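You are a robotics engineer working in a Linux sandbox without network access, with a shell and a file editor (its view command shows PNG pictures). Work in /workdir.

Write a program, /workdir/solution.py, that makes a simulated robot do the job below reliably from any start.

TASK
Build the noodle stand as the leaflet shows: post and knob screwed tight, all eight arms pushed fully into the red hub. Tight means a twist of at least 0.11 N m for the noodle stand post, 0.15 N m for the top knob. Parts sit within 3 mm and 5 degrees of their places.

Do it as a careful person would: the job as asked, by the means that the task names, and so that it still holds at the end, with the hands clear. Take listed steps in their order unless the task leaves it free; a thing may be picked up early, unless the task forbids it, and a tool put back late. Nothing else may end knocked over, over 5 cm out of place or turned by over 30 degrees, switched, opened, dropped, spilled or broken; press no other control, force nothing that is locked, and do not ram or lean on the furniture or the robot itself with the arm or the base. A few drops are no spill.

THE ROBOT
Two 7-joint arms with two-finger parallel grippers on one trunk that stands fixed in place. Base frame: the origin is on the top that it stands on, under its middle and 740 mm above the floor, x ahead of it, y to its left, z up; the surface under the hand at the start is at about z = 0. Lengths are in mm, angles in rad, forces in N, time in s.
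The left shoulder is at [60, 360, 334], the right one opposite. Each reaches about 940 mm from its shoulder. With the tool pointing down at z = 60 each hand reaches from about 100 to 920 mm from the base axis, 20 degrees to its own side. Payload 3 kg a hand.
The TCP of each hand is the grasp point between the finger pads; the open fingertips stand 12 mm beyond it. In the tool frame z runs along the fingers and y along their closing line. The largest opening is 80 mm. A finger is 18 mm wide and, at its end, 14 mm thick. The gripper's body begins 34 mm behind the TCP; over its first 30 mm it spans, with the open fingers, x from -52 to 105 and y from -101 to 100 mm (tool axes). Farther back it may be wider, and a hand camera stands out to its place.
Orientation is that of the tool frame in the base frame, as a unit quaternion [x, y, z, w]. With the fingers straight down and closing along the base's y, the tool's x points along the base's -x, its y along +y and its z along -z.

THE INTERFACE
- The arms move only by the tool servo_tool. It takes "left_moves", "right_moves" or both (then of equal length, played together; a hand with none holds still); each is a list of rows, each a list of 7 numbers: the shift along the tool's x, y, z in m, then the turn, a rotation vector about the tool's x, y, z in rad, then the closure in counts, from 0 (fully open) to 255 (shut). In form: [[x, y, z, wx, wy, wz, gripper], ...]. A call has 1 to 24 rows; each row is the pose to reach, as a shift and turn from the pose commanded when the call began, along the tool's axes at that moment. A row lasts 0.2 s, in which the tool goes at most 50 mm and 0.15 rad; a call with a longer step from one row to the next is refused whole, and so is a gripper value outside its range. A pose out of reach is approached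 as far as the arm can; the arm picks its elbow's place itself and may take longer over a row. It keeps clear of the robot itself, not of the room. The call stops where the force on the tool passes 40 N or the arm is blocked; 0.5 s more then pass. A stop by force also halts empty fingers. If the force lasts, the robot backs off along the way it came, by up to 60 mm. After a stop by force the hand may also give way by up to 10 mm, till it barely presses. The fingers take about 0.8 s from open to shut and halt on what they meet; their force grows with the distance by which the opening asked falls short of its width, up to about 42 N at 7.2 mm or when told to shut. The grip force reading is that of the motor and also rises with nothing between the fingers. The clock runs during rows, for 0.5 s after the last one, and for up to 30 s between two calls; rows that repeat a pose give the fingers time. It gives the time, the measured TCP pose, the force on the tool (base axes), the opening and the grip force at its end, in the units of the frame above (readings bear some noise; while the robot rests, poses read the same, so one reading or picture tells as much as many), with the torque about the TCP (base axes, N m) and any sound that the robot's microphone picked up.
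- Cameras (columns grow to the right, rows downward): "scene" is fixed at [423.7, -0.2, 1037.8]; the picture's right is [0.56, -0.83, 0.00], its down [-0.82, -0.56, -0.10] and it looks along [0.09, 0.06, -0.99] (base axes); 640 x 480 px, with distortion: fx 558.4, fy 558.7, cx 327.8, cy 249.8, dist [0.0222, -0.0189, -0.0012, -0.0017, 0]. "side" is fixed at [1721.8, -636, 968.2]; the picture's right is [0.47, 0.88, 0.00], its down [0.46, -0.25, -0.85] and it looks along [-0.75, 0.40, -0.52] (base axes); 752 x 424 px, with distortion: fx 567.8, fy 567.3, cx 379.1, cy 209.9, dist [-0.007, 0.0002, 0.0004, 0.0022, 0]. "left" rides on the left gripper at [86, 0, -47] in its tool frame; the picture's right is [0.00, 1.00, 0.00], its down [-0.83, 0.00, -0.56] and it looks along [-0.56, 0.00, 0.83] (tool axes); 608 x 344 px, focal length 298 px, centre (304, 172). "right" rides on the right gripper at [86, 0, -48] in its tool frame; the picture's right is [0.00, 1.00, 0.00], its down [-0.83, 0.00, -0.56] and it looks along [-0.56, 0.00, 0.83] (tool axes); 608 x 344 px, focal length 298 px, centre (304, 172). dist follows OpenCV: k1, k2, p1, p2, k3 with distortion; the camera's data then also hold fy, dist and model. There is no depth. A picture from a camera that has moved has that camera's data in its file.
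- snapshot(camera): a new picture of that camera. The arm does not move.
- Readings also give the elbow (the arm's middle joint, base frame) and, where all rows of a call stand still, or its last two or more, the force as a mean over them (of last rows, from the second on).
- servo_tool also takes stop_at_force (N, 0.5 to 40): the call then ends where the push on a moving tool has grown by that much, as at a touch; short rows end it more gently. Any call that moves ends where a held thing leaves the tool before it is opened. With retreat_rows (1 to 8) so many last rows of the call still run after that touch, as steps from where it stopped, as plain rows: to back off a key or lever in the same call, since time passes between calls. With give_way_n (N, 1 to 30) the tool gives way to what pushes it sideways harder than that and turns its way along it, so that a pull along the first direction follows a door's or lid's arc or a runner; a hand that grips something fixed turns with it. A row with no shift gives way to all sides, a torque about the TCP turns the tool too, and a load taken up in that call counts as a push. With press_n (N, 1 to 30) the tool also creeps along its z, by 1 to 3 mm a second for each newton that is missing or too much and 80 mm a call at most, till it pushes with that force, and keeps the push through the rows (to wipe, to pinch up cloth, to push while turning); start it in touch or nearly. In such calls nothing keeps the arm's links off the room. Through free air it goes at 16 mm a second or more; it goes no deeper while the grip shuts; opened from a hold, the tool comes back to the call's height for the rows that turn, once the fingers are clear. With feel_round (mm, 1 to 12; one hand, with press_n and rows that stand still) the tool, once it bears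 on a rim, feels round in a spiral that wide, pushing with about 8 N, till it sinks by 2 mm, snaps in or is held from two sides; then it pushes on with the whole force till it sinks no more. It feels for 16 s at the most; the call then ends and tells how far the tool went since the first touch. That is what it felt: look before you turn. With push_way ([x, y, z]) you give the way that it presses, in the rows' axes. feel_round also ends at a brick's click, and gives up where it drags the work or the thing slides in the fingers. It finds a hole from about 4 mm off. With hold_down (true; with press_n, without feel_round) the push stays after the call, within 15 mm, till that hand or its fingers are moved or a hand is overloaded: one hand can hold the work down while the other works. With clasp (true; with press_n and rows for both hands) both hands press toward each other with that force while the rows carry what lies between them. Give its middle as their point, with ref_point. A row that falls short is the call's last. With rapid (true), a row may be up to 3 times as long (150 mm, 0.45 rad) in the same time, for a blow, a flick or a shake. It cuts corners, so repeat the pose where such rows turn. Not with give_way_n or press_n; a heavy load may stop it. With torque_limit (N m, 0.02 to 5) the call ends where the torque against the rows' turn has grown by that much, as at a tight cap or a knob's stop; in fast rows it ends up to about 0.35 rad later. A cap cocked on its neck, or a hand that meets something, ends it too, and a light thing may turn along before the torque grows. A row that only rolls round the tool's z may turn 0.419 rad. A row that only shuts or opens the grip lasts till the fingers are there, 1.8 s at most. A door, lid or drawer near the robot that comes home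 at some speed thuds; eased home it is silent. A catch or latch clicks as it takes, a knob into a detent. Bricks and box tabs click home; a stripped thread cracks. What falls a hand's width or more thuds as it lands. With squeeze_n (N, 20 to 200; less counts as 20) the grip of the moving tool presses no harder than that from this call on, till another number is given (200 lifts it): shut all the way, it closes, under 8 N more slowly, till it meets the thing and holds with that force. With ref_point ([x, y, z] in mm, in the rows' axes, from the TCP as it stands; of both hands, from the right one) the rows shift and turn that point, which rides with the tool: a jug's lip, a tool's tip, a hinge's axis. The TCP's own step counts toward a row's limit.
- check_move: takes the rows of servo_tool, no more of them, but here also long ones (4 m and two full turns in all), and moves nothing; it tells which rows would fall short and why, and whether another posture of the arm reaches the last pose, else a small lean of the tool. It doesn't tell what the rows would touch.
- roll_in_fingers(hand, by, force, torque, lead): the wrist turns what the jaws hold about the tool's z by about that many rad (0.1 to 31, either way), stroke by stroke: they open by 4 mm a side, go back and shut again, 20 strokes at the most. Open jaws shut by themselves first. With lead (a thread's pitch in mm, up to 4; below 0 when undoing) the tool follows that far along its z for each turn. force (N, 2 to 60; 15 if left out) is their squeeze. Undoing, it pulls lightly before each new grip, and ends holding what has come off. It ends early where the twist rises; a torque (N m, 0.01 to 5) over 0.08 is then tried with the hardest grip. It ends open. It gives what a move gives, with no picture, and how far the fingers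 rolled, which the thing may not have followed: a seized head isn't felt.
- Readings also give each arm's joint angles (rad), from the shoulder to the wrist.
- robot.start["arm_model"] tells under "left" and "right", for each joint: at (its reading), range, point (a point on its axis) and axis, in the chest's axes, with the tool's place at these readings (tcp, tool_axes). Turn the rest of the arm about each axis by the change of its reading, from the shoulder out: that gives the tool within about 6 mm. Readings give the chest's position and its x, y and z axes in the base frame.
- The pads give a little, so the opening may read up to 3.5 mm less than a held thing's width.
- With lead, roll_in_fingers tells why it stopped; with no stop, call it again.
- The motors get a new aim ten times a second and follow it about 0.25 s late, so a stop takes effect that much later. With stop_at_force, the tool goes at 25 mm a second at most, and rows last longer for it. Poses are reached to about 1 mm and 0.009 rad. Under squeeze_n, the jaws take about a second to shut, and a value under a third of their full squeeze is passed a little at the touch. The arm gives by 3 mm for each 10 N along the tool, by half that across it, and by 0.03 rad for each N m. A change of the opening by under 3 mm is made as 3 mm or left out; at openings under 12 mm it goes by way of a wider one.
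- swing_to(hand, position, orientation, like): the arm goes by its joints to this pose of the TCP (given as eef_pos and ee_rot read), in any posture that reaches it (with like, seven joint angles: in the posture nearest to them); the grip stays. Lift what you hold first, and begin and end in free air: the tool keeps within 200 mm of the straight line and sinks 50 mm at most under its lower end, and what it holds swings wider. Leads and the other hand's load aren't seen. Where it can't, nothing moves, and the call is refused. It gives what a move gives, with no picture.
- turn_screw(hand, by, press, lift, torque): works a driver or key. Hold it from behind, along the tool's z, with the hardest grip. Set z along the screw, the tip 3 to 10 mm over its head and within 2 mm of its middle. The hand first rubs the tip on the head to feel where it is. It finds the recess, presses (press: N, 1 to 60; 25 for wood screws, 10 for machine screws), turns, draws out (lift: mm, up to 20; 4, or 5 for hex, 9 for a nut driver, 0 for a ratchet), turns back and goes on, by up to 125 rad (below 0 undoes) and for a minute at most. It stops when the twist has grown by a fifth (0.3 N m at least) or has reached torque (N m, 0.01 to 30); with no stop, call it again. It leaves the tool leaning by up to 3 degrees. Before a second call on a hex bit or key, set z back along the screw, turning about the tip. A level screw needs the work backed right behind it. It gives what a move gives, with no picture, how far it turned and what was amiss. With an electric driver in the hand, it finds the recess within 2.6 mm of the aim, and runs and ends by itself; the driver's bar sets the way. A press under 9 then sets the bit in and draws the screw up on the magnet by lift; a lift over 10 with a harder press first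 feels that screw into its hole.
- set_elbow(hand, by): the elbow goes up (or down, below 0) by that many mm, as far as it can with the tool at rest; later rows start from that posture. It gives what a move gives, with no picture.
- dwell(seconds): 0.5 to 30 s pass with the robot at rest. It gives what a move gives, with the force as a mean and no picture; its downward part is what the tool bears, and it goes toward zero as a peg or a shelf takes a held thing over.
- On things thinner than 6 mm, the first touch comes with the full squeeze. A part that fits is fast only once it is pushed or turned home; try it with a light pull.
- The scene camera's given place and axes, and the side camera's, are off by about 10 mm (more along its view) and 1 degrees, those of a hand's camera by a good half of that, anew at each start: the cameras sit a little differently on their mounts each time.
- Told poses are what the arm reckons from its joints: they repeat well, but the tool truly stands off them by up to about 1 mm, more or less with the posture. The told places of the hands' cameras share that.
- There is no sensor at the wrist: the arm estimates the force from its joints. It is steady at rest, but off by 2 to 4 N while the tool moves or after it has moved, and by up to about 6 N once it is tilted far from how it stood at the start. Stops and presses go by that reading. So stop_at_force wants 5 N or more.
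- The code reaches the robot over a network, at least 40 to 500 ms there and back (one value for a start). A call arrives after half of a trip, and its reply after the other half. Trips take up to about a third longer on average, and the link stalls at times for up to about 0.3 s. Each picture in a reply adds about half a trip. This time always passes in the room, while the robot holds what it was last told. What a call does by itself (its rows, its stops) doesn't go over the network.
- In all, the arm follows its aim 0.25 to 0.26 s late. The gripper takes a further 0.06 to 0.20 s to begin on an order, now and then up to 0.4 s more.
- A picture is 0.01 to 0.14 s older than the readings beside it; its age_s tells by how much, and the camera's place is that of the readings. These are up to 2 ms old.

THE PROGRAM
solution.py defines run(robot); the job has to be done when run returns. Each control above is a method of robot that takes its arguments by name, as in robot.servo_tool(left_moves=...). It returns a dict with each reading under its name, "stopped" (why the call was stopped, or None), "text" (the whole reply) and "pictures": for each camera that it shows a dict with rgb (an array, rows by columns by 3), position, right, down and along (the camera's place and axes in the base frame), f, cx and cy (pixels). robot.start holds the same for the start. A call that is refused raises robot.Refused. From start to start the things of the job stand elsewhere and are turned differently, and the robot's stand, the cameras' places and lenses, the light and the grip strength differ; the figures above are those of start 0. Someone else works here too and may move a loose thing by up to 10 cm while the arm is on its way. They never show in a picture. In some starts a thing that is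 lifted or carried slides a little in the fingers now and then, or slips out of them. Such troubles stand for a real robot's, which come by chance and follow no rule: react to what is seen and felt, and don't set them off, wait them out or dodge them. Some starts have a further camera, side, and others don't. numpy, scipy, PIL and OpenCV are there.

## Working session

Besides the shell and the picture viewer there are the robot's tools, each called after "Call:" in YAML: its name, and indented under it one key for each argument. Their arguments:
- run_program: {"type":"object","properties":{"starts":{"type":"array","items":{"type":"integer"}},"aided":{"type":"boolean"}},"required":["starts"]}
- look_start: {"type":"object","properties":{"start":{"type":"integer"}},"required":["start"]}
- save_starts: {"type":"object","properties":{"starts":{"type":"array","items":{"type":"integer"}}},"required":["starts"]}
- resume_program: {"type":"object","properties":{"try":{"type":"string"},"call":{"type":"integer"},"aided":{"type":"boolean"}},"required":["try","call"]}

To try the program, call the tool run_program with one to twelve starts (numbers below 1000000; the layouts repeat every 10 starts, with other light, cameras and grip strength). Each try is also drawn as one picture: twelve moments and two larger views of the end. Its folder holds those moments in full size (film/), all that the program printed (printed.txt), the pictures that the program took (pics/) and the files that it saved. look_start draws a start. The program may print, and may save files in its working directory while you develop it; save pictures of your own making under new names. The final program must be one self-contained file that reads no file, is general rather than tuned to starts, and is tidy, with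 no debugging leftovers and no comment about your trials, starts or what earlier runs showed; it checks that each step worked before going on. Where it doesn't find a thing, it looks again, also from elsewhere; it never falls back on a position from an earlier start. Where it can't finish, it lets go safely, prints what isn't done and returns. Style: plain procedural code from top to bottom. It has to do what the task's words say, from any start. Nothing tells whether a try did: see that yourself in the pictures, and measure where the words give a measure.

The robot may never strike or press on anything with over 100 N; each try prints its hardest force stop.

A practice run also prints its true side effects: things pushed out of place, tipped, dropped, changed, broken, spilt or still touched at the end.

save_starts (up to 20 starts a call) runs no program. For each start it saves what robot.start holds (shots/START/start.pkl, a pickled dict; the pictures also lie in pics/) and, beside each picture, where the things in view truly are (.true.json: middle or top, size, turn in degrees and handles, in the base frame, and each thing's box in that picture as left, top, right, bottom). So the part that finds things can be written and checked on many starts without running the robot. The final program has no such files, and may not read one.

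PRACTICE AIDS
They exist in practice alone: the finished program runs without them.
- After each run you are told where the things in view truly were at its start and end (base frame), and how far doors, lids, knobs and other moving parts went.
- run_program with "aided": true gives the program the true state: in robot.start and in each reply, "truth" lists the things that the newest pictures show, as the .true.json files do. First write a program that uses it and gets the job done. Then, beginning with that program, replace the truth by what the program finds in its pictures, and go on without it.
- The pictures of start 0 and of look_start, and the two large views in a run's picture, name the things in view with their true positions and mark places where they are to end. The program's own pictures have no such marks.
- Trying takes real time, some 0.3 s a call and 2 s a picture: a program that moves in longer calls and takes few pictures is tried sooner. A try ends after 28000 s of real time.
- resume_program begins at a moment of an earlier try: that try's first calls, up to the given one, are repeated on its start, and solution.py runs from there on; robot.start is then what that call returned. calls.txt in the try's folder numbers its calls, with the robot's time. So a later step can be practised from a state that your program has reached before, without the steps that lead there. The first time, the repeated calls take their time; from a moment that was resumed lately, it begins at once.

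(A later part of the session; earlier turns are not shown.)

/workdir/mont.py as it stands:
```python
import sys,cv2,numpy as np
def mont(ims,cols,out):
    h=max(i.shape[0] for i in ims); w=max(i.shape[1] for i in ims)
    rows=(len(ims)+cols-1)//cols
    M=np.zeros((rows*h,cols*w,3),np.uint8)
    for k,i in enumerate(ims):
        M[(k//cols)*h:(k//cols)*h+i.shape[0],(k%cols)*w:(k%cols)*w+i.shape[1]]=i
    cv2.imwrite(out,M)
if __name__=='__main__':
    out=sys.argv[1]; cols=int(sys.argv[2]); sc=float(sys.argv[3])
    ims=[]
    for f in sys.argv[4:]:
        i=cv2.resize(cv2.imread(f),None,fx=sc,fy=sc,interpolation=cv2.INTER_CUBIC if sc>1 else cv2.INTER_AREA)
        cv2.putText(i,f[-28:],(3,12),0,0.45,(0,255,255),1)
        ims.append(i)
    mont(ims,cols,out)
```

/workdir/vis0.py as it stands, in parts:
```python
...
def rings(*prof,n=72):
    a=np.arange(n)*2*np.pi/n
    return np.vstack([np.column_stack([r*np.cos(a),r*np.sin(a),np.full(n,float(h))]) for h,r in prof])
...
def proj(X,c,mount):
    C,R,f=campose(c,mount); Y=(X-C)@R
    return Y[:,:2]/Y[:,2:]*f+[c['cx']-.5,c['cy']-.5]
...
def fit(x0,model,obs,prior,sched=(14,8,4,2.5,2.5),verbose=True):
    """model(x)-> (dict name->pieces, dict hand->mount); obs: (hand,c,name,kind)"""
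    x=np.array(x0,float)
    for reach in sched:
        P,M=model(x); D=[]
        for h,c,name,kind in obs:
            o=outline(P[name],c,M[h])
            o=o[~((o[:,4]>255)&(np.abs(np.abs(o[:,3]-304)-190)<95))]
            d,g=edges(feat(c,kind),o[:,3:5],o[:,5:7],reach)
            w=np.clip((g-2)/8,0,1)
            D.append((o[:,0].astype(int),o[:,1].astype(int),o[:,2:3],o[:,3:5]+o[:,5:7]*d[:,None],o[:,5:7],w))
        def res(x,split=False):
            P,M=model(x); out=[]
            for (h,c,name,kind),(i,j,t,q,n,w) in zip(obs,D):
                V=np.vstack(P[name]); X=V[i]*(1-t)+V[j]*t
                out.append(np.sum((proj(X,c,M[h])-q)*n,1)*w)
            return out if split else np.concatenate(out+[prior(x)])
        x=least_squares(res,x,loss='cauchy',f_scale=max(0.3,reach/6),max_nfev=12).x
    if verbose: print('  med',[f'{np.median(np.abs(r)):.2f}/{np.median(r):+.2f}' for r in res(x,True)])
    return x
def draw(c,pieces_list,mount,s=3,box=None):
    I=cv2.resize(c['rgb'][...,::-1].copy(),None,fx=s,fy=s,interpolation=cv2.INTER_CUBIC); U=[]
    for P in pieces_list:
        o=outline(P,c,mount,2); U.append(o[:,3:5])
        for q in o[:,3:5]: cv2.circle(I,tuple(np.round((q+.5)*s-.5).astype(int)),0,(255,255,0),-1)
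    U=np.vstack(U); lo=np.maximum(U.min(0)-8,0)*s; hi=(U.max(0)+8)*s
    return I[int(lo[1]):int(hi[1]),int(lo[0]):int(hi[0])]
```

View /workdir/v/a.png

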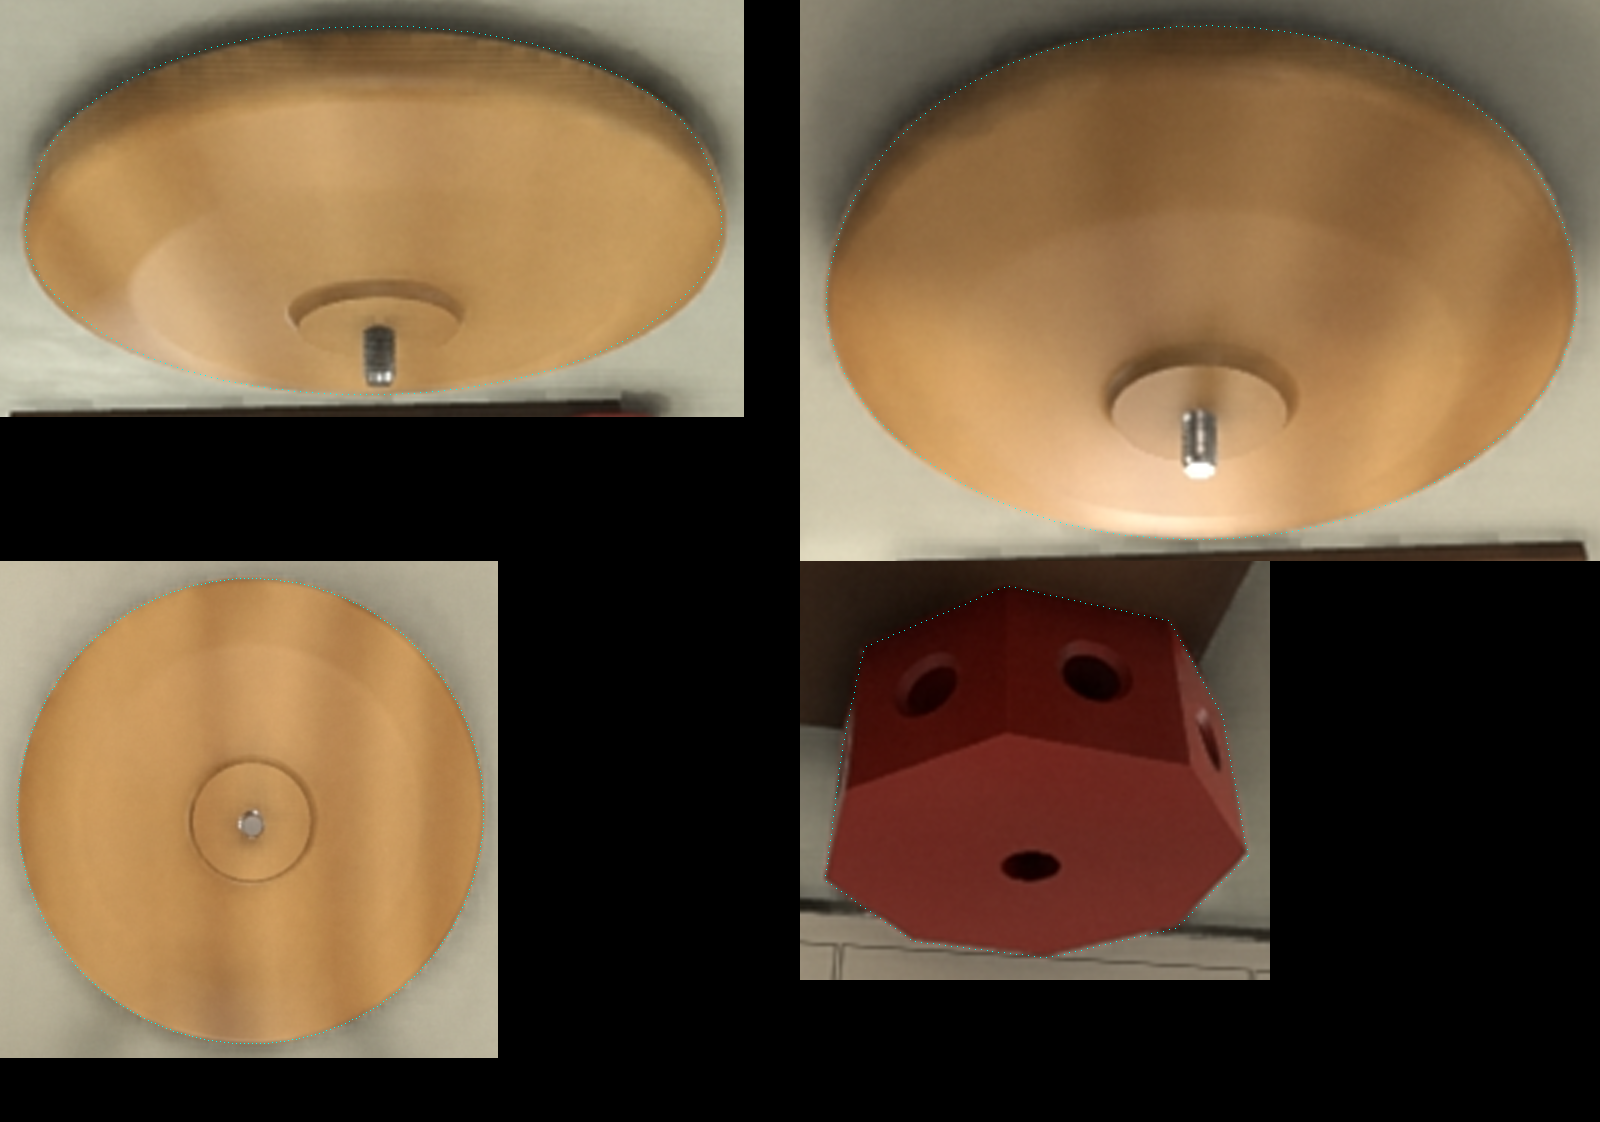

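```bash
cd /workdir; cat > m1.py <<'E'
from vis0 import *
import pickle
from mont import mont
np.set_printoptions(precision=2,suppress=True,linewidth=160)
L=pickle.load(open('runs/004_start4/views.pkl','rb'))
V=[(h,c) for h,r,c in L]
def octa(p,yaw,F=29,H=26):
    a=yaw+np.pi/8+np.arange(8)*np.pi/4; r=F/np.cos(np.pi/8)
    return [np.vstack([np.column_stack([r*np.cos(a),r*np.sin(a),np.full(8,z)]) for z in(0.,H)])+p]
def model(x):
    f=x[14:17]; hb=x[17:21]; d=x[21:]
    return {'foot':[rings((d[3],83),(d[0],85),(d[1],85),(d[2],80),(d[6],60))+f],'hub':octa(hb[:3],hb[3]/30,d[4],d[5])},{'left':x[:7],'right':x[7:14]}
x0=np.r_[np.zeros(14),488,-119,0,397,48,9,math.radians(-140)*30,5,13,17,2,29,26,21]
obs=[(*V[i],'foot','wood') for i in(0,1,2,3,4,5,13,14,15,16,17,18)]+[(*V[i],'hub','red') for i in(0,1,4,6,7,8,14)]
sig=np.r_[[10]*6,0.01,[10]*6,0.01,30,30,0.01,[30]*4,[1]*4,1,1,1]
x=fit(x0,model,obs,lambda x:(x-x0)/sig,sched=(30,25,16,10,6,4,2.5,2.5))
print(x[:7],x[7:14],x[14:17],x[17:20],math.degrees(x[20]/30),x[21:])
np.save('x4.npy',x)
sig[6]=sig[13]=3
x=fit(x,model,obs,lambda x:(x-x0)/sig,sched=(4,2.5,2.5))
print(x[:7],x[7:14],x[14:17],x[17:20],math.degrees(x[20]/30),x[21:])
E
time python3 m1.py
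cat > m2.py <<'E'
from vis0 import *
import pickle
from mont import mont
np.set_printoptions(precision=2,suppress=True,linewidth=160)
L=pickle.load(open('runs/004_start4/views.pkl','rb'))
V=[(h,c) for h,r,c in L]
X=np.load('x4.npy'); M={'left':X[:7],'right':X[7:14]}
def rect(i,o,u,v,ur,vr,s=8):
    h,c=V[i]; a=np.arange(ur[0]*s,ur[1]*s)/s; b=np.arange(vr[1]*s,vr[0]*s,-1)/s
    A,B=np.meshgrid(a,b); P=np.array(o)+A[...,None]*u+B[...,None]*v
    q=proj(P.reshape(-1,3),c,M[h]).reshape(*A.shape,2).astype(np.float32)
    I=cv2.remap(c['rgb'][...,::-1].copy(),q[...,0],q[...,1],cv2.INTER_CUBIC)
    for k in range(int(np.ceil(ur[0]/5))*5,ur[1],5):
        x=int((k-ur[0])*s); cv2.line(I,(x,0),(x,12 if k%10 else 20),(255,255,0),1)
        if k%10==0: cv2.putText(I,str(k),(x-8,32),0,.4,(255,255,0)); I[::6,x]=(255,255,0)
    for k in range(int(np.ceil(vr[0]/5))*5,vr[1],5):
        y=int((vr[1]-k)*s)-1; cv2.line(I,(0,y),(10,y),(255,255,0),1); cv2.putText(I,str(k),(12,y+4),0,.4,(255,255,0))
        if k%10==0: I[y,::6]=(255,255,0)
    return I
if __name__=='__main__':
    a=math.radians(95); t=np.array([math.cos(a),math.sin(a),0]); n=np.array([-t[1],t[0],0]); z=np.array([0,0,1.])
    ims=[rect(20,[432,-385,30],t,n,(-105,105),(-18,18)),rect(20,[492,-371,23],t,n,(-105,105),(-12,12))]
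    f=[X[14],X[15],0]
    r2=np.hstack([rect(18,f,np.array([1.,0,0]),z,(-35,35),(5,50)),rect(5,f,np.array([1.,0,0]),z,(-35,35),(5,50)),rect(10,[321,201,0],np.array([0.17,-.98,0]),z,(-35,35),(-3,42))])
    cv2.imwrite('v/a.png',np.vstack(ims+[r2]))
E
python3 m2.py
```

```text
  med ['0.34/+0.31', '0.15/+0.11', '0.20/+0.16', '0.14/+0.03', '0.20/+0.08', '0.28/-0.15', '0.36/+0.36', '1.62/+0.18', '0.56/+0.01', '0.26/-0.01', '2.23/+0.68', '0.35/-0.28', '0.24/+0.18', '0.20/-0.14', '0.31/+0.31', '0.11/+0.06', '0.22/-0.08', '0.42/+0.06', '0.63/-0.30']
[-5.55 -0.04 10.5  -0.21  0.15 -0.61 -0.  ] [ -2.23  -3.4  -11.83   1.14   2.62   1.29   7.99] [ 487.84 -118.3     0.  ] [397.1   48.8    9.31] -140.1391552427101 [ 4.46 13.45 18.11  2.   29.01 26.17 21.  ]
  med ['0.35/+0.31', '0.14/+0.09', '0.19/+0.13', '0.16/+0.05', '0.17/+0.05', '0.21/-0.07', '0.39/+0.39', '1.72/+0.19', '0.51/+0.04', '0.22/-0.02', '2.15/+0.61', '0.41/-0.34', '0.22/+0.09', '0.27/-0.17', '0.24/+0.24', '0.09/+0.02', '0.18/-0.05', '0.44/+0.09', '0.67/-0.45']
[-5.69 -0.21 11.14 -0.28  0.22 -0.58 -1.01] [ -1.69  -2.93 -10.73   1.3    2.41   1.28   6.37] [ 487.85 -118.32    0.  ] [397.08  48.85   9.31] -140.12320720082388 [ 4.29 13.62 18.16  3.02 29.   26.08 21.  ]
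real	0m3.341s
user	0m6.320s
sys	0m0.086s
```

View /workdir/v/a.png

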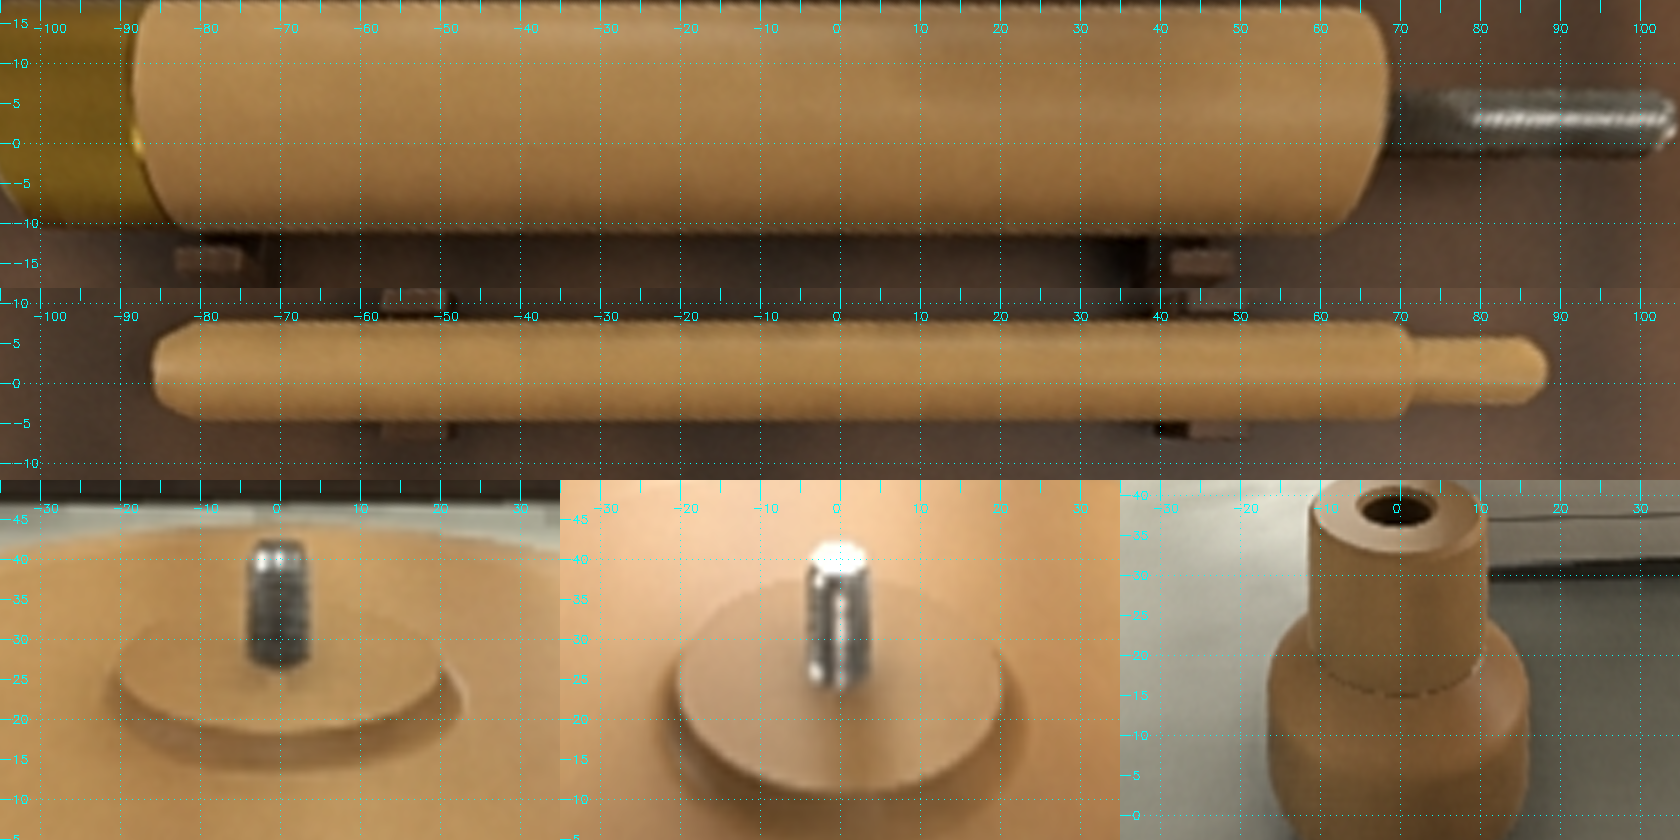

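```bash
cd /workdir; python3 - <<'E'
s=open('vis0.py').read()
old=s[s.index("        x=least_squares(res"):s.index("    if verbose")]
new='''        sc=max(0.4,reach/3)
        for it in range(3):
            r=res(x); J=np.column_stack([(res(x+1e-3*e)-r)/1e-3 for e in np.eye(len(x))])
            W=1/(1+(r/sc)**2); W[-len(x):]=1
            x=x-np.linalg.solve(J.T@(J*W[:,None]),J.T@(r*W))
'''
open('vis0.py','w').write(s.replace(old,new))
E
python3 m1.py
```

```text
  med ['0.32/+0.29', '0.28/+0.23', '0.19/+0.14', '0.22/+0.10', '0.38/+0.18', '0.37/-0.29', '0.31/+0.13', '1.79/+0.00', '0.39/-0.25', '0.48/-0.11', '1.80/+0.23', '0.36/-0.14', '0.23/+0.17', '0.24/-0.13', '0.26/+0.26', '0.11/+0.02', '0.37/-0.13', '0.40/+0.04', '1.13/-0.14']
[-5.4   0.16 10.39 -0.19  0.09 -0.61 -0.  ] [ 0.34 -3.65 -6.07  1.23  1.67  1.55  0.  ] [ 487.81 -118.5     0.  ] [397.17  48.73   9.49] -140.08770202723983 [ 4.64 13.72 18.09  2.   28.98 26.21 21.  ]
  med ['0.31/+0.26', '0.27/+0.19', '0.16/+0.09', '0.29/+0.11', '0.33/+0.10', '0.26/-0.15', '0.34/+0.34', '1.65/+0.14', '0.47/-0.06', '0.36/-0.05', '1.87/+0.55', '0.35/-0.24', '0.23/+0.06', '0.25/-0.14', '0.20/+0.20', '0.10/+0.01', '0.27/-0.08', '0.40/+0.08', '0.83/-0.38']
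[-5.58 -0.09 11.23 -0.25  0.17 -0.58 -1.05] [-1.07 -3.25 -9.47  1.31  2.18  1.44  4.57] [ 487.82 -118.5     0.  ] [397.12  48.81   9.34] -140.10385964677982 [ 4.31 13.63 18.06  2.86 28.96 26.12 21.  ]
```

```bash
cd /workdir; cat > m3.py <<'E'
from vis0 import *
import pickle
from mont import mont
np.set_printoptions(precision=2,suppress=True,linewidth=160)
L=pickle.load(open('runs/004_start4/views.pkl','rb'))
V=[(h,c) for h,r,c in L]
X=np.load('x4.npy'); M={'left':X[:7],'right':X[7:14]}
F=rings((3,83),(4.5,85),(13.6,85),(18,80),(21,60))
for i in (0,1,2,3,4,5,13,14,15,16,17,18):
    x0=np.array([488,-119,0.])
    x=fit(x0,lambda x:({'foot':[F+x]},M),[(*V[i],'foot','wood')],lambda x:(x-x0)/30,verbose=False)
    print(i,V[i][0],x,V[i][1]['position'],V[i][1]['age_s'])
# right alone
for idx in ((13,14,15,16,17,18),(0,1,2,3,4,5)):
  for fs in (0.01,5):
    x0=np.r_[np.zeros(7),488,-119,0]
    sig=np.r_[[10]*6,fs,30,30,30]
    x=fit(x0,lambda x:({'foot':[F+x[7:]]},{'right':x[:7],'left':x[:7]}),[(*V[i],'foot','wood') for i in idx],lambda x:(x-x0)/sig,sched=(30,20,10,6,4,2.5,2.5))
    print(x)
E
python3 m3.py
```

```text
0 left [ 489.37 -121.46   -3.01] [332.9 150.  424.6] 0.02
1 left [ 488.12 -118.3    -0.21] [ 400.1 -118.7  265.6] 0.029
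2 left [ 487.83 -118.63   -0.24] [488.2  12.  246.5] 0.025
3 left [ 487.92 -118.32   -0.06] [ 488.  -100.2  240.2] 0.03
4 left [ 487.26 -118.19   -0.3 ] [616.6 -95.8 245.9] 0.025
5 left [ 487.71 -118.1     0.15] [487.9  62.  147.1] 0.021
13 right [ 487.85 -117.61   -0.64] [ 352.3 -381.5  424.7] 0.03
14 right [ 488.87 -120.58    0.34] [ 398.  -119.9  264.9] 0.018
15 right [ 487.33 -119.12    0.58] [ 487.1 -250.2  246. ] 0.023
16 right [ 488.06 -118.96    0.29] [ 487.3 -139.5  239.7] 0.033
17 right [ 486.09 -120.17    0.09] [ 615.  -142.7  245.5] 0.042
18 right [ 487.32 -119.32    0.97] [ 486.6 -320.   112.8] 0.038
  med ['0.32/+0.32', '0.10/-0.01', '0.25/-0.01', '0.33/-0.19', '0.20/+0.16', '0.40/+0.17']
[   2.09   -6.48   -5.7     0.77    1.09    1.68    0.    487.49 -120.47   -0.37]
  med ['0.32/+0.32', '0.10/-0.01', '0.25/-0.01', '0.33/-0.19', '0.20/+0.16', '0.40/+0.17']
[   2.07   -6.48   -5.73    0.77    1.09    1.68    0.05  487.49 -120.47   -0.37]
  med ['0.49/+0.49', '0.12/+0.06', '0.18/+0.11', '0.13/-0.08', '0.13/+0.07', '0.19/-0.09']
[  -5.87    0.22   10.3    -0.08    0.29   -0.61   -0.    487.83 -118.17   -0.11]
  med ['0.37/+0.37', '0.11/-0.02', '0.16/+0.01', '0.10/-0.03', '0.15/+0.04', '0.21/-0.02']
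[  -6.41    0.23   11.65   -0.09    0.49   -0.62   -2.02  487.81 -118.19    0.11]
```

```bash
cd /workdir; cat > m4.py <<'E'
from m2 import *
M['right']=np.array([2.09,-6.48,-5.7,0.77,1.09,1.68,0]); M['left']=np.array([-5.87,0.22,10.3,-0.08,0.29,-0.61,0])
def axisR(az,el):
    a=np.array([math.cos(az)*math.cos(el),math.sin(az)*math.cos(el),math.sin(el)]); u=np.cross([0,0,1.],a); u/=np.linalg.norm(u)
    return np.column_stack([u,np.cross(a,u),a])
def place(pcs,x): 
    R=axisR(x[3]/80,x[4]/80); return [p@R.T+x[:3] for p in pcs]
def arm(x):
    d=x[5:]
    return {'a':place([rings((-84,d[0]),(-84+d[1],d[2]),(d[3],d[2]),n=36),rings((d[3],d[4]),(d[5]-2,d[4]),(d[5],d[4]-1.5),n=36)],x)},M
x0=np.array([492,-371,23,math.radians(95)*80,0,3,4,6,68,4,84]); sig=np.r_[[20]*5,[3]*6]
x=fit(x0,arm,[(*V[i],'a','wood') for i in(19,20)],lambda x:(x-x0)/sig,sched=(6,4,2.5,2.5)); print('arm',x,np.degrees(x[3:5]/80)); xa=x
x0=np.array([495,151,23,math.radians(-90)*80,0,3,4,6,68,4,84])
x=fit(x0,arm,[(*V[i],'a','wood') for i in(12,0,4)],lambda x:(x-x0)/sig,sched=(6,4,2.5,2.5)); print('arm',x,np.degrees(x[3:5]/80))
def post(x):
    d=x[5:]
    return {'a':place([rings((-100,d[0]-1),(-99,d[0]),(d[1]-1,d[0]),(d[1],d[0]-1),n=36)],x)},M
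x0=np.array([432,-385,30,math.radians(95)*80,0,13,64]); sig=np.r_[[20]*5,[3]*2]
x=fit(x0,post,[(*V[i],'a','wood') for i in(19,20,17)],lambda x:(x-x0)/sig,sched=(6,4,2.5,2.5)); print('post',x,np.degrees(x[3:5]/80)); xp=x
def knob(x):
    d=x[3:]
    return {'a':[rings((0,d[0]),(d[1],d[2]),(d[3],d[4]),(d[5],d[4]),(d[6],d[7]),n=36)+x[:3],rings((d[6],d[7]),(38,d[7]),n=36)+x[:3]]},M
x0=np.array([321,201,0,9,3,14,8,16,16,22,11]); sig=np.r_[20,20,.5,[3]*8]
x=fit(x0,knob,[(*V[i],'a','wood') for i in(9,10,11)],lambda x:(x-x0)/sig,sched=(6,4,2.5,2.5)); print('knob',x)
z=np.array([0,0,1.]); R=axisR(xp[3]/80,0); R2=axisR(xa[3]/80,0)
ims=[rect(20,xp[:3],R[:,2],R[:,0],(-105,105),(-18,18)),rect(20,xa[:3],R2[:,2],R2[:,0],(-105,105),(-12,12))]
K=knob(x)[0]['a']
r2=[cv2.resize(draw(V[i][1],K,M['left'],4),(420,460)) for i in(9,10,11)]
r2.append(cv2.resize(rect(8,[397.1,48.8,22.3]+29*np.array([math.cos(-.087),math.sin(-.087),0]),np.array([.087,.996,0]),z,(-15,15),(-16,16),14),(420,460)))
cv2.imwrite('v/a.png',np.vstack(ims+[np.hstack(r2)]))
E
python3 m4.py
```

```text
  med ['0.08/+0.03', '0.06/-0.02']
arm [ 491.72 -372.91   21.56  131.91   -0.12    4.14    4.34    6.06   68.      3.97   86.67] [94.48 -0.09]
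  med ['0.08/-0.03', '0.19/+0.13', '0.17/+0.04']
arm [ 494.9   152.73   23.62 -125.54    0.68    2.88    3.96    6.     66.63    3.99   85.02] [-89.91   0.49]
  med ['0.11/+0.05', '0.13/-0.09', '0.10/+0.04']
post [ 431.09 -387.01   29.24  131.85    0.35   13.12   61.94] [94.43  0.25]
  med ['0.22/+0.07', '0.20/-0.07', '0.49/+0.04']
knob [320.69 201.38   0.12   9.     4.7   13.75   7.33  15.79  18.46  22.    11.05]Traceback (most recent call last):
  File "/workdir/m4.py", line 28, in <module>
    r2=[cv2.resize(draw(V[i][1],K,M['left'],4),(420,460)) for i in(9,10,11)]
                   ~~~~^^^^^^^^^^^^^^^^^^^^^^^
  File "/workdir/vis0.py", line 73, in draw
    o=outline(P,c,mount,2); U.append(o[:,3:5])
  File "/workdir/vis0.py", line 17, in outline
    uvs=[proj(P,c,mount) for P in pieces]
         ~~~~^^^^^^^^^^^
  File "/workdir/vis0.py", line 14, in proj
    return Y[:,:2]/Y[:,2:]*f+[c['cx']-.5,c['cy']-.5]
           ~^^^^^^
IndexError: too many indices for array: array is 1-dimensional, but 2 were indexed
```

View /workdir/v/a.png

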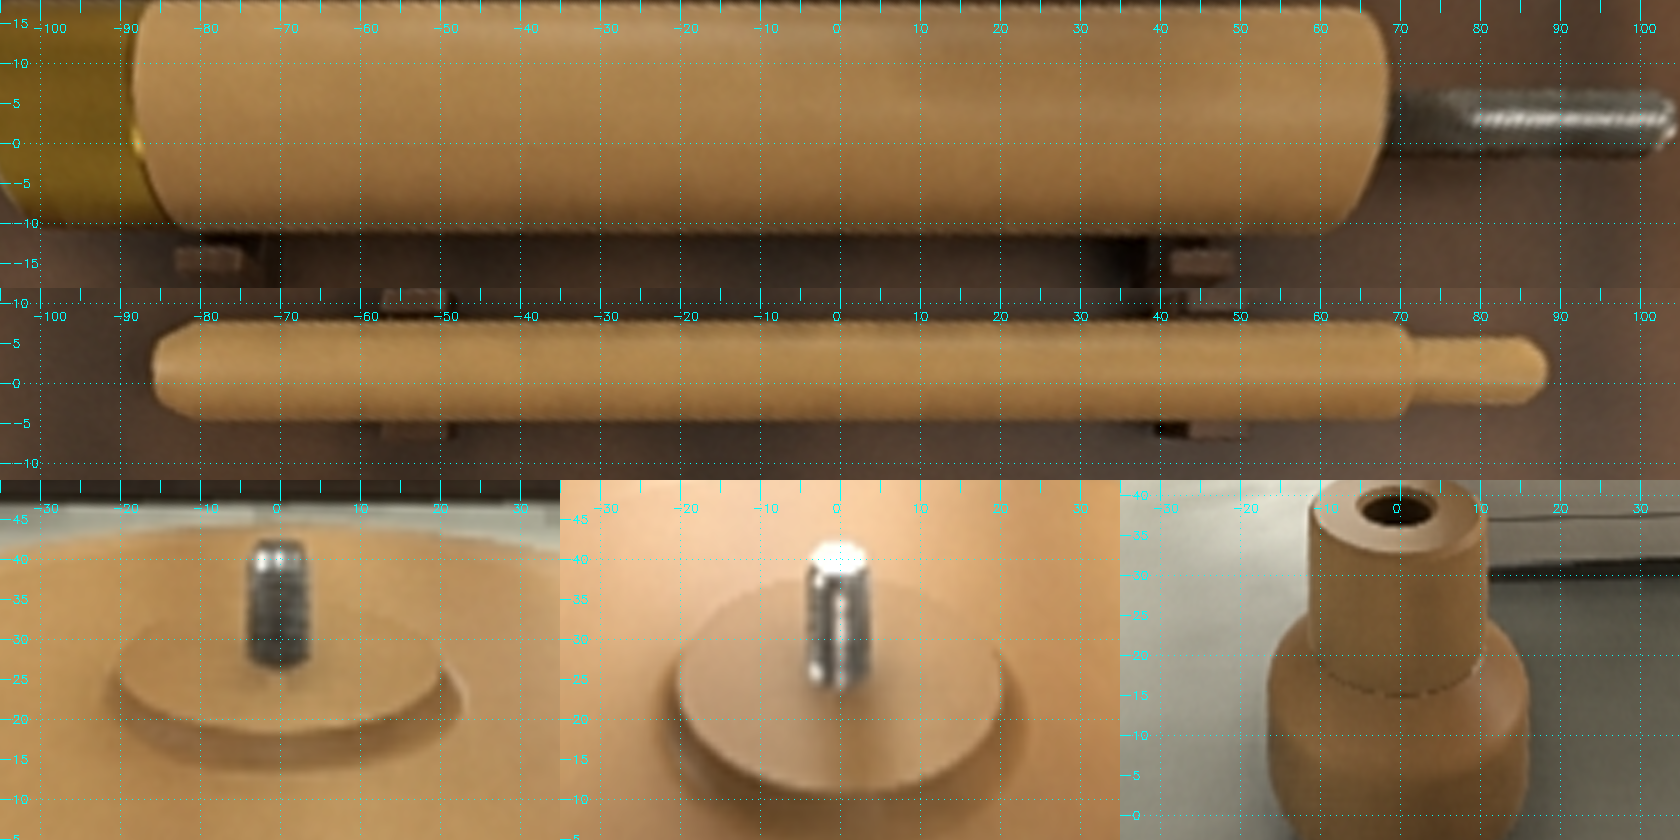

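```bash
cd /workdir; sed -i "s/draw(V\[i\]\[1\],K,M/draw(V[i][1],[K],M/" m4.py; python3 m4.py >/dev/null
```

```text
(no output)
```

View /workdir/v/a.png

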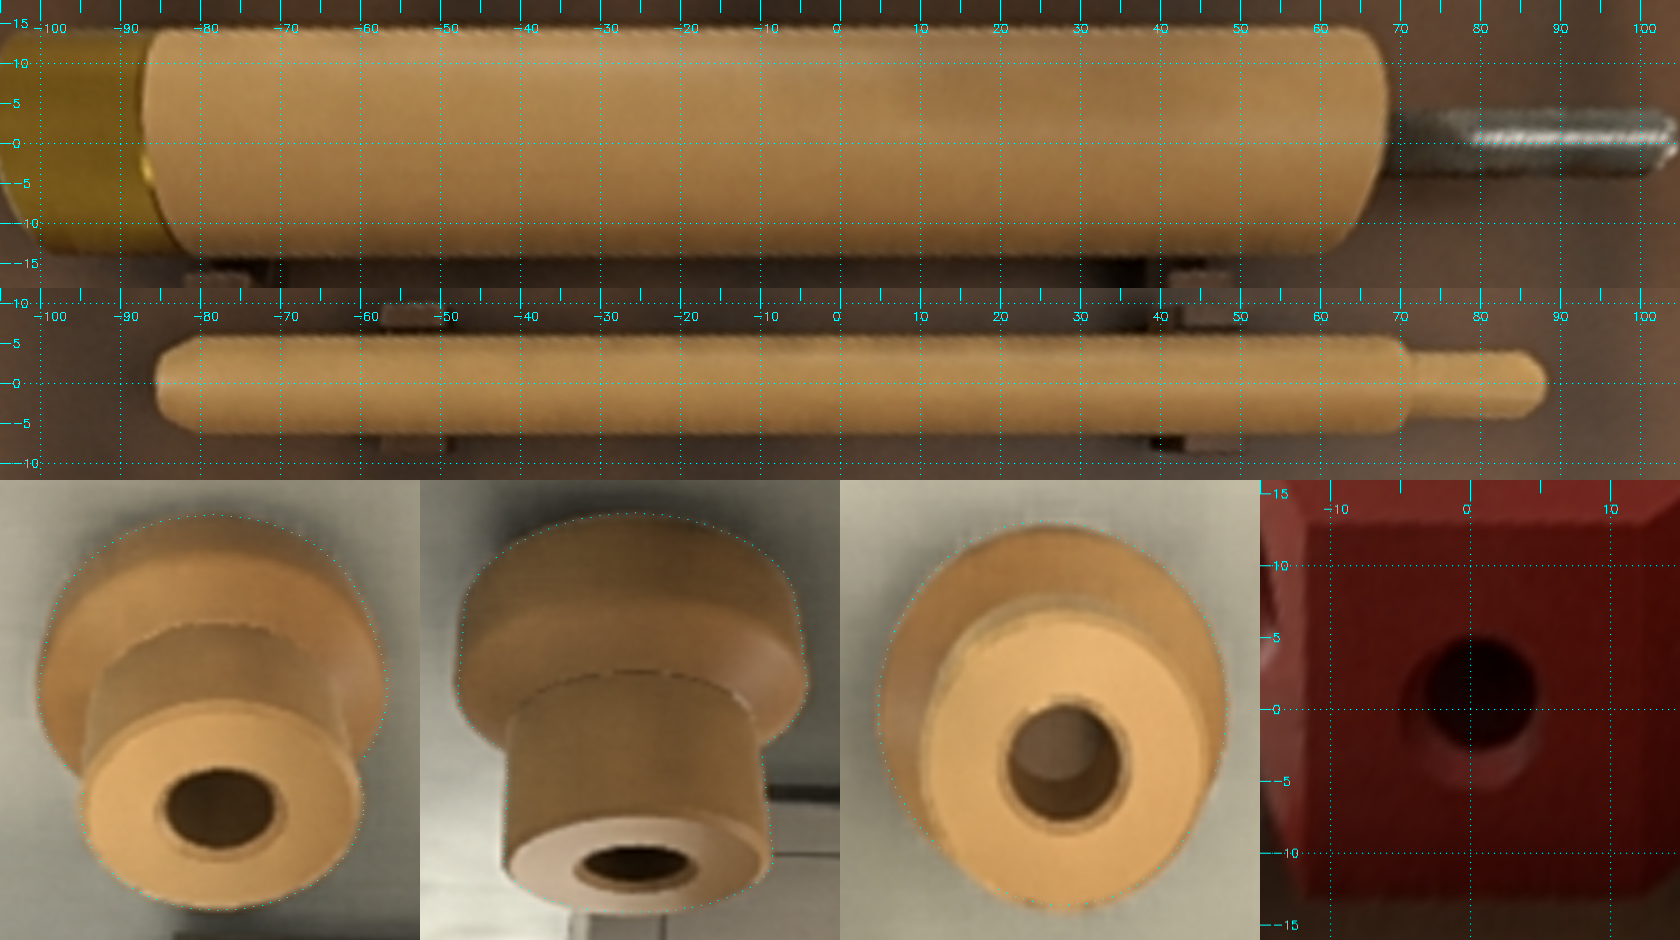

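```bash
cd /workdir; cat > lib1.py <<'E'
import numpy as np, math, pickle
from scipy.spatial.transform import Rotation as Rot
np.set_printoptions(precision=2,suppress=True,linewidth=160)
S={'r':None,'last':None,'grip':{'left':0,'right':0}}
Z=np.array([0,0,1.])
def unit(v):
    v=np.asarray(v,float); return v/np.linalg.norm(v)
def hd(a): return np.array([math.cos(math.radians(a)),math.sin(math.radians(a)),0])
def pose(h):
    r=S['last']; return np.array(r[h+'_eef_pos'],float),Rot.from_quat(r[h+'_ee_rot']).as_matrix()
def init(robot,gl=0,gr=0):
    S['r']=robot; S['last']=robot.start; S['grip']={'left':gl,'right':gr}
    if 'left_eef_pos' not in robot.start: S['last']=robot.dwell(seconds=0.5)
def note(r,h=None,tag=''):
    S['last']=r
    if h:
        extra=[l for l in r['text'].split('\n') if not l.startswith(('left_','right_','chest','time_s','left joints','right joints'))]
        print(tag,h[0],r['time_s'],r[h+'_eef_pos'],'F',r[h+'_contact_force'],'T',r[h+'_wrist_torque'],'w',r[h+'_gripper_width'],r[h+'_finger_force'],'|',' / '.join(extra))
    return r
def frame(z,x):
    z=unit(z); x=np.asarray(x,float); x=unit(x-z*(x@z)); return np.column_stack([x,np.cross(z,x),z])
def down(az): return frame(-Z,hd(az))
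def counts(w): return int(round(255*(1-w/80)))
def rows_to(h,p,R,step=45,turn=0.14):
    p0,R0=pose(h); d=R0.T@(np.asarray(p,float)-p0); rv=Rot.from_matrix(R0.T@R).as_rotvec()
    n=max(1,math.ceil(np.linalg.norm(d)/step),math.ceil(np.linalg.norm(rv)/turn))
    return [[*map(float,d*k/n/1000),*map(float,rv*k/n),S['grip'][h]] for k in range(1,n+1)]
def move(h,p,R=None,w=None,step=45,turn=0.14,hold=0,tag='',**kw):
    if w is not None: S['grip'][h]=counts(w)
    if R is None: R=pose(h)[1]
    while True:
        rows=rows_to(h,p,R,step,turn); done=len(rows)+hold<=24
        r=note(S['r'].servo_tool(**{h+'_moves':(rows+[rows[-1]]*hold)[:24]},**kw),h,tag)
        if done or r['stopped']: return r
def still(h,n=3,w=None,tag='',**kw):
    if w is not None: S['grip'][h]=counts(w)
    return note(S['r'].servo_tool(**{h+'_moves':[[0,0,0,0,0,0,S['grip'][h]]]*n},**kw),h,tag)
def look_pose(P,az,el,D):
    e=math.radians(el); d=hd(az)*math.cos(e)-Z*math.sin(e)
    e2=math.radians(el+34.2); R=frame(hd(az)*math.cos(e2)-Z*math.sin(e2),-(hd(az)*math.sin(e2)+Z*math.cos(e2)))
    return np.array(P)-d*D-R@np.array([86,0,-47.]),R
def snap(c,names=()):
    r=S['r'].snapshot(camera=c)
    for t in r.get('truth',[]):
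        if any(n in t['name'] for n in names): print('    truth',t['name'],t['centre'],t['yaw'],t['tilt'],t['foot_top_z'])
    return r['pictures'][c]
def joints(h): print('    q',h,S['last'][h+'_joint angles'])
E
cat > solution.py <<'E'
import sys
sys.path.insert(0,'/workdir')
from lib1 import *
def run(robot):
    init(robot)
    foot=np.array([475,-120,0.]); post=np.array([422,-387,30.]); a=hd(92)
    g=post-20*a
    move('left',[475,150,330],down(90))
    move('right',g+Z*80,down(-88),w=50)
    move('right',g,down(-88))
    still('right',1,w=0,tag='close'); snap('right',['post'])
    move('right',g+Z*150)
    H=foot+[0,-20,200]; R=frame(hd(90),-Z)
    r=robot.check_move(right_moves=rows_to('right',H,R,500,3)); print(r)
    move('right',H,R); joints('right'); snap('right',['post'])
    top=H+Z*82
    move('left',top+Z*70,down(90),w=50); joints('left'); snap('left',['post'])
    move('left',top+Z*(-3),down(90),step=10,stop_at_force=6,tag='palm'); snap('side',['post'])
    p,_=pose('left')
    move('left',p+Z*1.5)
    still('left',1,w=0,tag='close'); snap('left',['post'])
    still('right',1,w=60,tag='open')
    move('right',H-hd(90)*80); snap('right',['post']); snap('left',['post'])
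E
```

```text
(no output)
```

Call:
run_program:
  starts: [3]
  aided: true

```text
start 3: the program ran to its end; ended at 25 s after 20 calls; force stops 0; side effects: nt post is still touched; picture: runs/005_start3/film.png
truly, at the start (base frame, mm): noodle stand foot middle [475.0, -120.0, 20.0], turned 82.0 degrees; arm hub middle [427.0, 85.0, 22.0], turned 90.0 degrees; drying arm middle [609.0, -372.0, 23.0], turned 2.0 degrees; drying arm middle [567.0, -374.0, 23.0], turned 2.0 degrees; drying arm middle [525.0, -375.0, 23.0], turned 2.0 degrees; drying arm middle [483.0, -376.0, 23.0], turned 2.0 degrees; drying arm middle [621.0, 151.0, 23.0], turned 180.0 degrees; drying arm middle [579.0, 151.0, 23.0], turned 180.0 degrees; drying arm middle [537.0, 151.0, 23.0], turned 180.0 degrees; drying arm middle [495.0, 151.0, 23.0], turned 180.0 degrees; noodle stand post middle [422.0, -387.0, 30.0], turned 2.0 degrees; top knob middle [409.0, 176.0, 28.0], turned 72.0 degrees; right noodle board middle [515.0, 155.0, 11.0], turned 90.0 degrees; left noodle board middle [503.0, -380.0, 13.0], turned 92.0 degrees; noodle stand leaflet middle [186.0, -11.0, 133.0], turned 84.0 degrees
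truly, at the end (base frame, mm): noodle stand foot middle [475.0, -120.0, 20.0], turned 82.0 degrees; arm hub middle [427.0, 85.0, 22.0], turned 90.0 degrees; drying arm middle [608.0, -372.0, 23.0], turned 2.0 degrees; drying arm middle [566.0, -374.0, 23.0], turned 2.0 degrees; drying arm middle [524.0, -375.0, 23.0], turned 2.0 degrees; drying arm middle [482.0, -376.0, 23.0], turned 2.0 degrees; drying arm middle [621.0, 151.0, 23.0], turned 180.0 degrees; drying arm middle [579.0, 151.0, 23.0], turned 180.0 degrees; drying arm middle [537.0, 151.0, 23.0], turned 180.0 degrees; drying arm middle [495.0, 151.0, 23.0], turned 180.0 degrees; noodle stand post middle [475.0, -140.0, 219.0], turned 83.0 degrees; top knob middle [409.0, 176.0, 28.0], turned 72.0 degrees; left noodle board middle [503.0, -380.0, 13.0], turned 92.0 degrees; noodle stand leaflet middle [186.0, -11.0, 133.0], turned 84.0 degrees; right noodle board middle [515.0, 155.0, 11.0], turned 90.0 degrees
[12.0, 12.0, 168.0], 'yaw': 180.0, 'tilt': 90, 'foot_top_z': [16.0, 30.0]}, {'name': 'noodle stand post', 'centre': [422.0, -387.0, 180.0], 'size': [26.0, 26.0, 200.0], 'yaw': 2.0, 'tilt': 90, 'foot_top_z': [166.0, 194.0]}, {'name': 'top knob', 'centre': [409.0, 176.0, 28.0], 'size': [32.0, 32.0, 38.0], 'yaw': 72.0, 'tilt': 0, 'foot_top_z': [9.0, 47.0]}, {'name': 'left noodle board', 'centre': [503.0, -380.0, 13.0], 'size': [260.0, 250.0, 26.0], 'yaw': 92.0, 'tilt': 0, 'foot_top_z': [0.0, 26.0]}, {'name': 'right noodle board', 'centre': [515.0, 155.0, 11.0], 'size': [260.0, 250.0, 21.0], 'yaw': 90.0, 'tilt': 0, 'foot_top_z': [0.0, 21.0]}, {'name': 'small yellow t-shirt', 'centre': [167.0, -579.0, 38.0], 'corners': [[233.0, -672.0, 12.0], [254.0, -499.0, 12.0], [101.0, -520.0, 26.0], [99.0, -640.0,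 5.0]], 'top_z': 120.0, 'own_corners': [[167.0, -568.0, 27.0], [153.0, -586.0, 5.0], [226.0, -602.0, 5.0], [85.0, -620.0, 7.0]], 'lies_open': 0.18, 'neck': [160.0, -641.0, 5.0]}, {'name': 'ironing basket', 'centre': [170.0, -587.0, 23.0], 'size': [245.0, 205.0, 45.0], 'yaw': -180.0, 'tilt': 0, 'foot_top_z': [0.0, 45.0]}], 'pictures': {}}
 r 13.4 [475.4, -140.9, 201.6] F [-0.5, -0.2, -1.7] T [0.25, -0.31, -0.18] w 25.3 20.0 | 
    q right [0.517, 0.332, -0.489, 2.485, 1.676, 1.698, -2.772]
    truth noodle stand post [475.0, -139.0, 222.0] 83.0 1 [121.0, 322.0]
 l 15.7 [473.7, -140.0, 351.9] F [1.3, -0.9, -0.4] T [0.06, -0.07, 0.05] w 49.9 0.1 | 
    q left [0.656, 0.309, 0.258, 1.614, -0.086, 1.23, -0.637]
    truth noodle stand post [476.0, -140.0, 221.0] 83.0 1 [121.0, 321.0]
palm l 19.6 [475.0, -139.9, 285.5] F [-0.1, 0.3, 1.2] T [-0.12, -0.24, -0.04] w 49.9 0.0 | stopped in row 8 (left hand): the force on the tool changed by as much as was asked; the commanded pose now lies on the row's line, as far along as the tool got
    truth noodle stand post [476.0, -140.0, 220.0] 83.0 1 [120.0, 320.0]
 l 20.7 [475.0, -139.7, 286.7] F [0.2, 0.5, 1.3] T [-0.15, -0.21, -0.04] w 49.9 0.1 | 
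close l 21.9 [475.3, -139.7, 286.7] F [0.8, 0.5, 1.2] T [-0.16, -0.26, -0.08] w 25.3 20.7 | 
    truth noodle stand post [475.0, -140.0, 220.0] 83.0 1 [119.0, 320.0]
open r 23.2 [475.6, -141.5, 199.8] F [0.1, -0.6, 0.1] T [0.36, -0.18, -0.02] w 60.5 0.0 | 
 r 24.2 [473.9, -219.7, 199.6] F [0.2, -0.9, -0.8] T [0.34, -0.35, -0.15] w 60.5 0.1 | 
    truth noodle stand post [475.0, -140.0, 220.0] 83.0 1 [119.0, 320.0]
    truth noodle stand post [475.0, -140.0, 219.0] 83.0 1 [119.0, 320.0]
```

```bash
cd /workdir; cut -c1-330 runs/005_start3/printed.txt | head -12; python3 mont.py v/a.png 3 0.8 $(ls runs/005_start3/pics/*.png | grep -v 000_ | tail -6)
```

```text
 l 3.0 [475.1, 149.5, 330.1] F [0.8, 0.4, 0.6] T [-0.2, 0.02, 0.08] w 80.0 0.0 | 
 r 6.0 [422.0, -406.8, 110.4] F [-0.9, 0.5, 1.4] T [-0.02, -0.18, 0.05] w 49.9 0.0 | 
 r 7.1 [423.2, -407.6, 29.7] F [-1.1, 0.0, 1.4] T [0.2, -0.15, -0.04] w 49.9 0.1 | 
close r 8.3 [423.0, -407.5, 29.7] F [-1.1, 0.2, 1.5] T [0.24, -0.16, -0.05] w 25.5 20.2 | 
    truth noodle stand post [422.0, -387.0, 30.0] 2.0 90 [16.0, 44.0]
 r 10.0 [422.5, -407.1, 179.6] F [-0.4, -0.5, -0.4] T [0.17, -0.16, 0.0] w 25.5 20.6 | 
{'stopped': None, 'text': 'every row is in reach', 'every row is in reach': '', 'truth': [{'name': 'noodle stand foot', 'centre': [475.0, -120.0, 20.0], 'size': [170.0, 170.0, 40.0], 'yaw': 82.0, 'tilt': 0, 'foot_top_z': [0.0, 40.0]}, {'name': 'arm hub', 'centre': [427.0, 85.0, 22.0], 'size': [58.0, 58.0, 26.0], 'yaw': 90.0, 'ti
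 r 13.4 [475.4, -140.9, 201.6] F [-0.5, -0.2, -1.7] T [0.25, -0.31, -0.18] w 25.3 20.0 | 
    q right [0.517, 0.332, -0.489, 2.485, 1.676, 1.698, -2.772]
    truth noodle stand post [475.0, -139.0, 222.0] 83.0 1 [121.0, 322.0]
 l 15.7 [473.7, -140.0, 351.9] F [1.3, -0.9, -0.4] T [0.06, -0.07, 0.05] w 49.9 0.1 | 
    q left [0.656, 0.309, 0.258, 1.614, -0.086, 1.23, -0.637]
```

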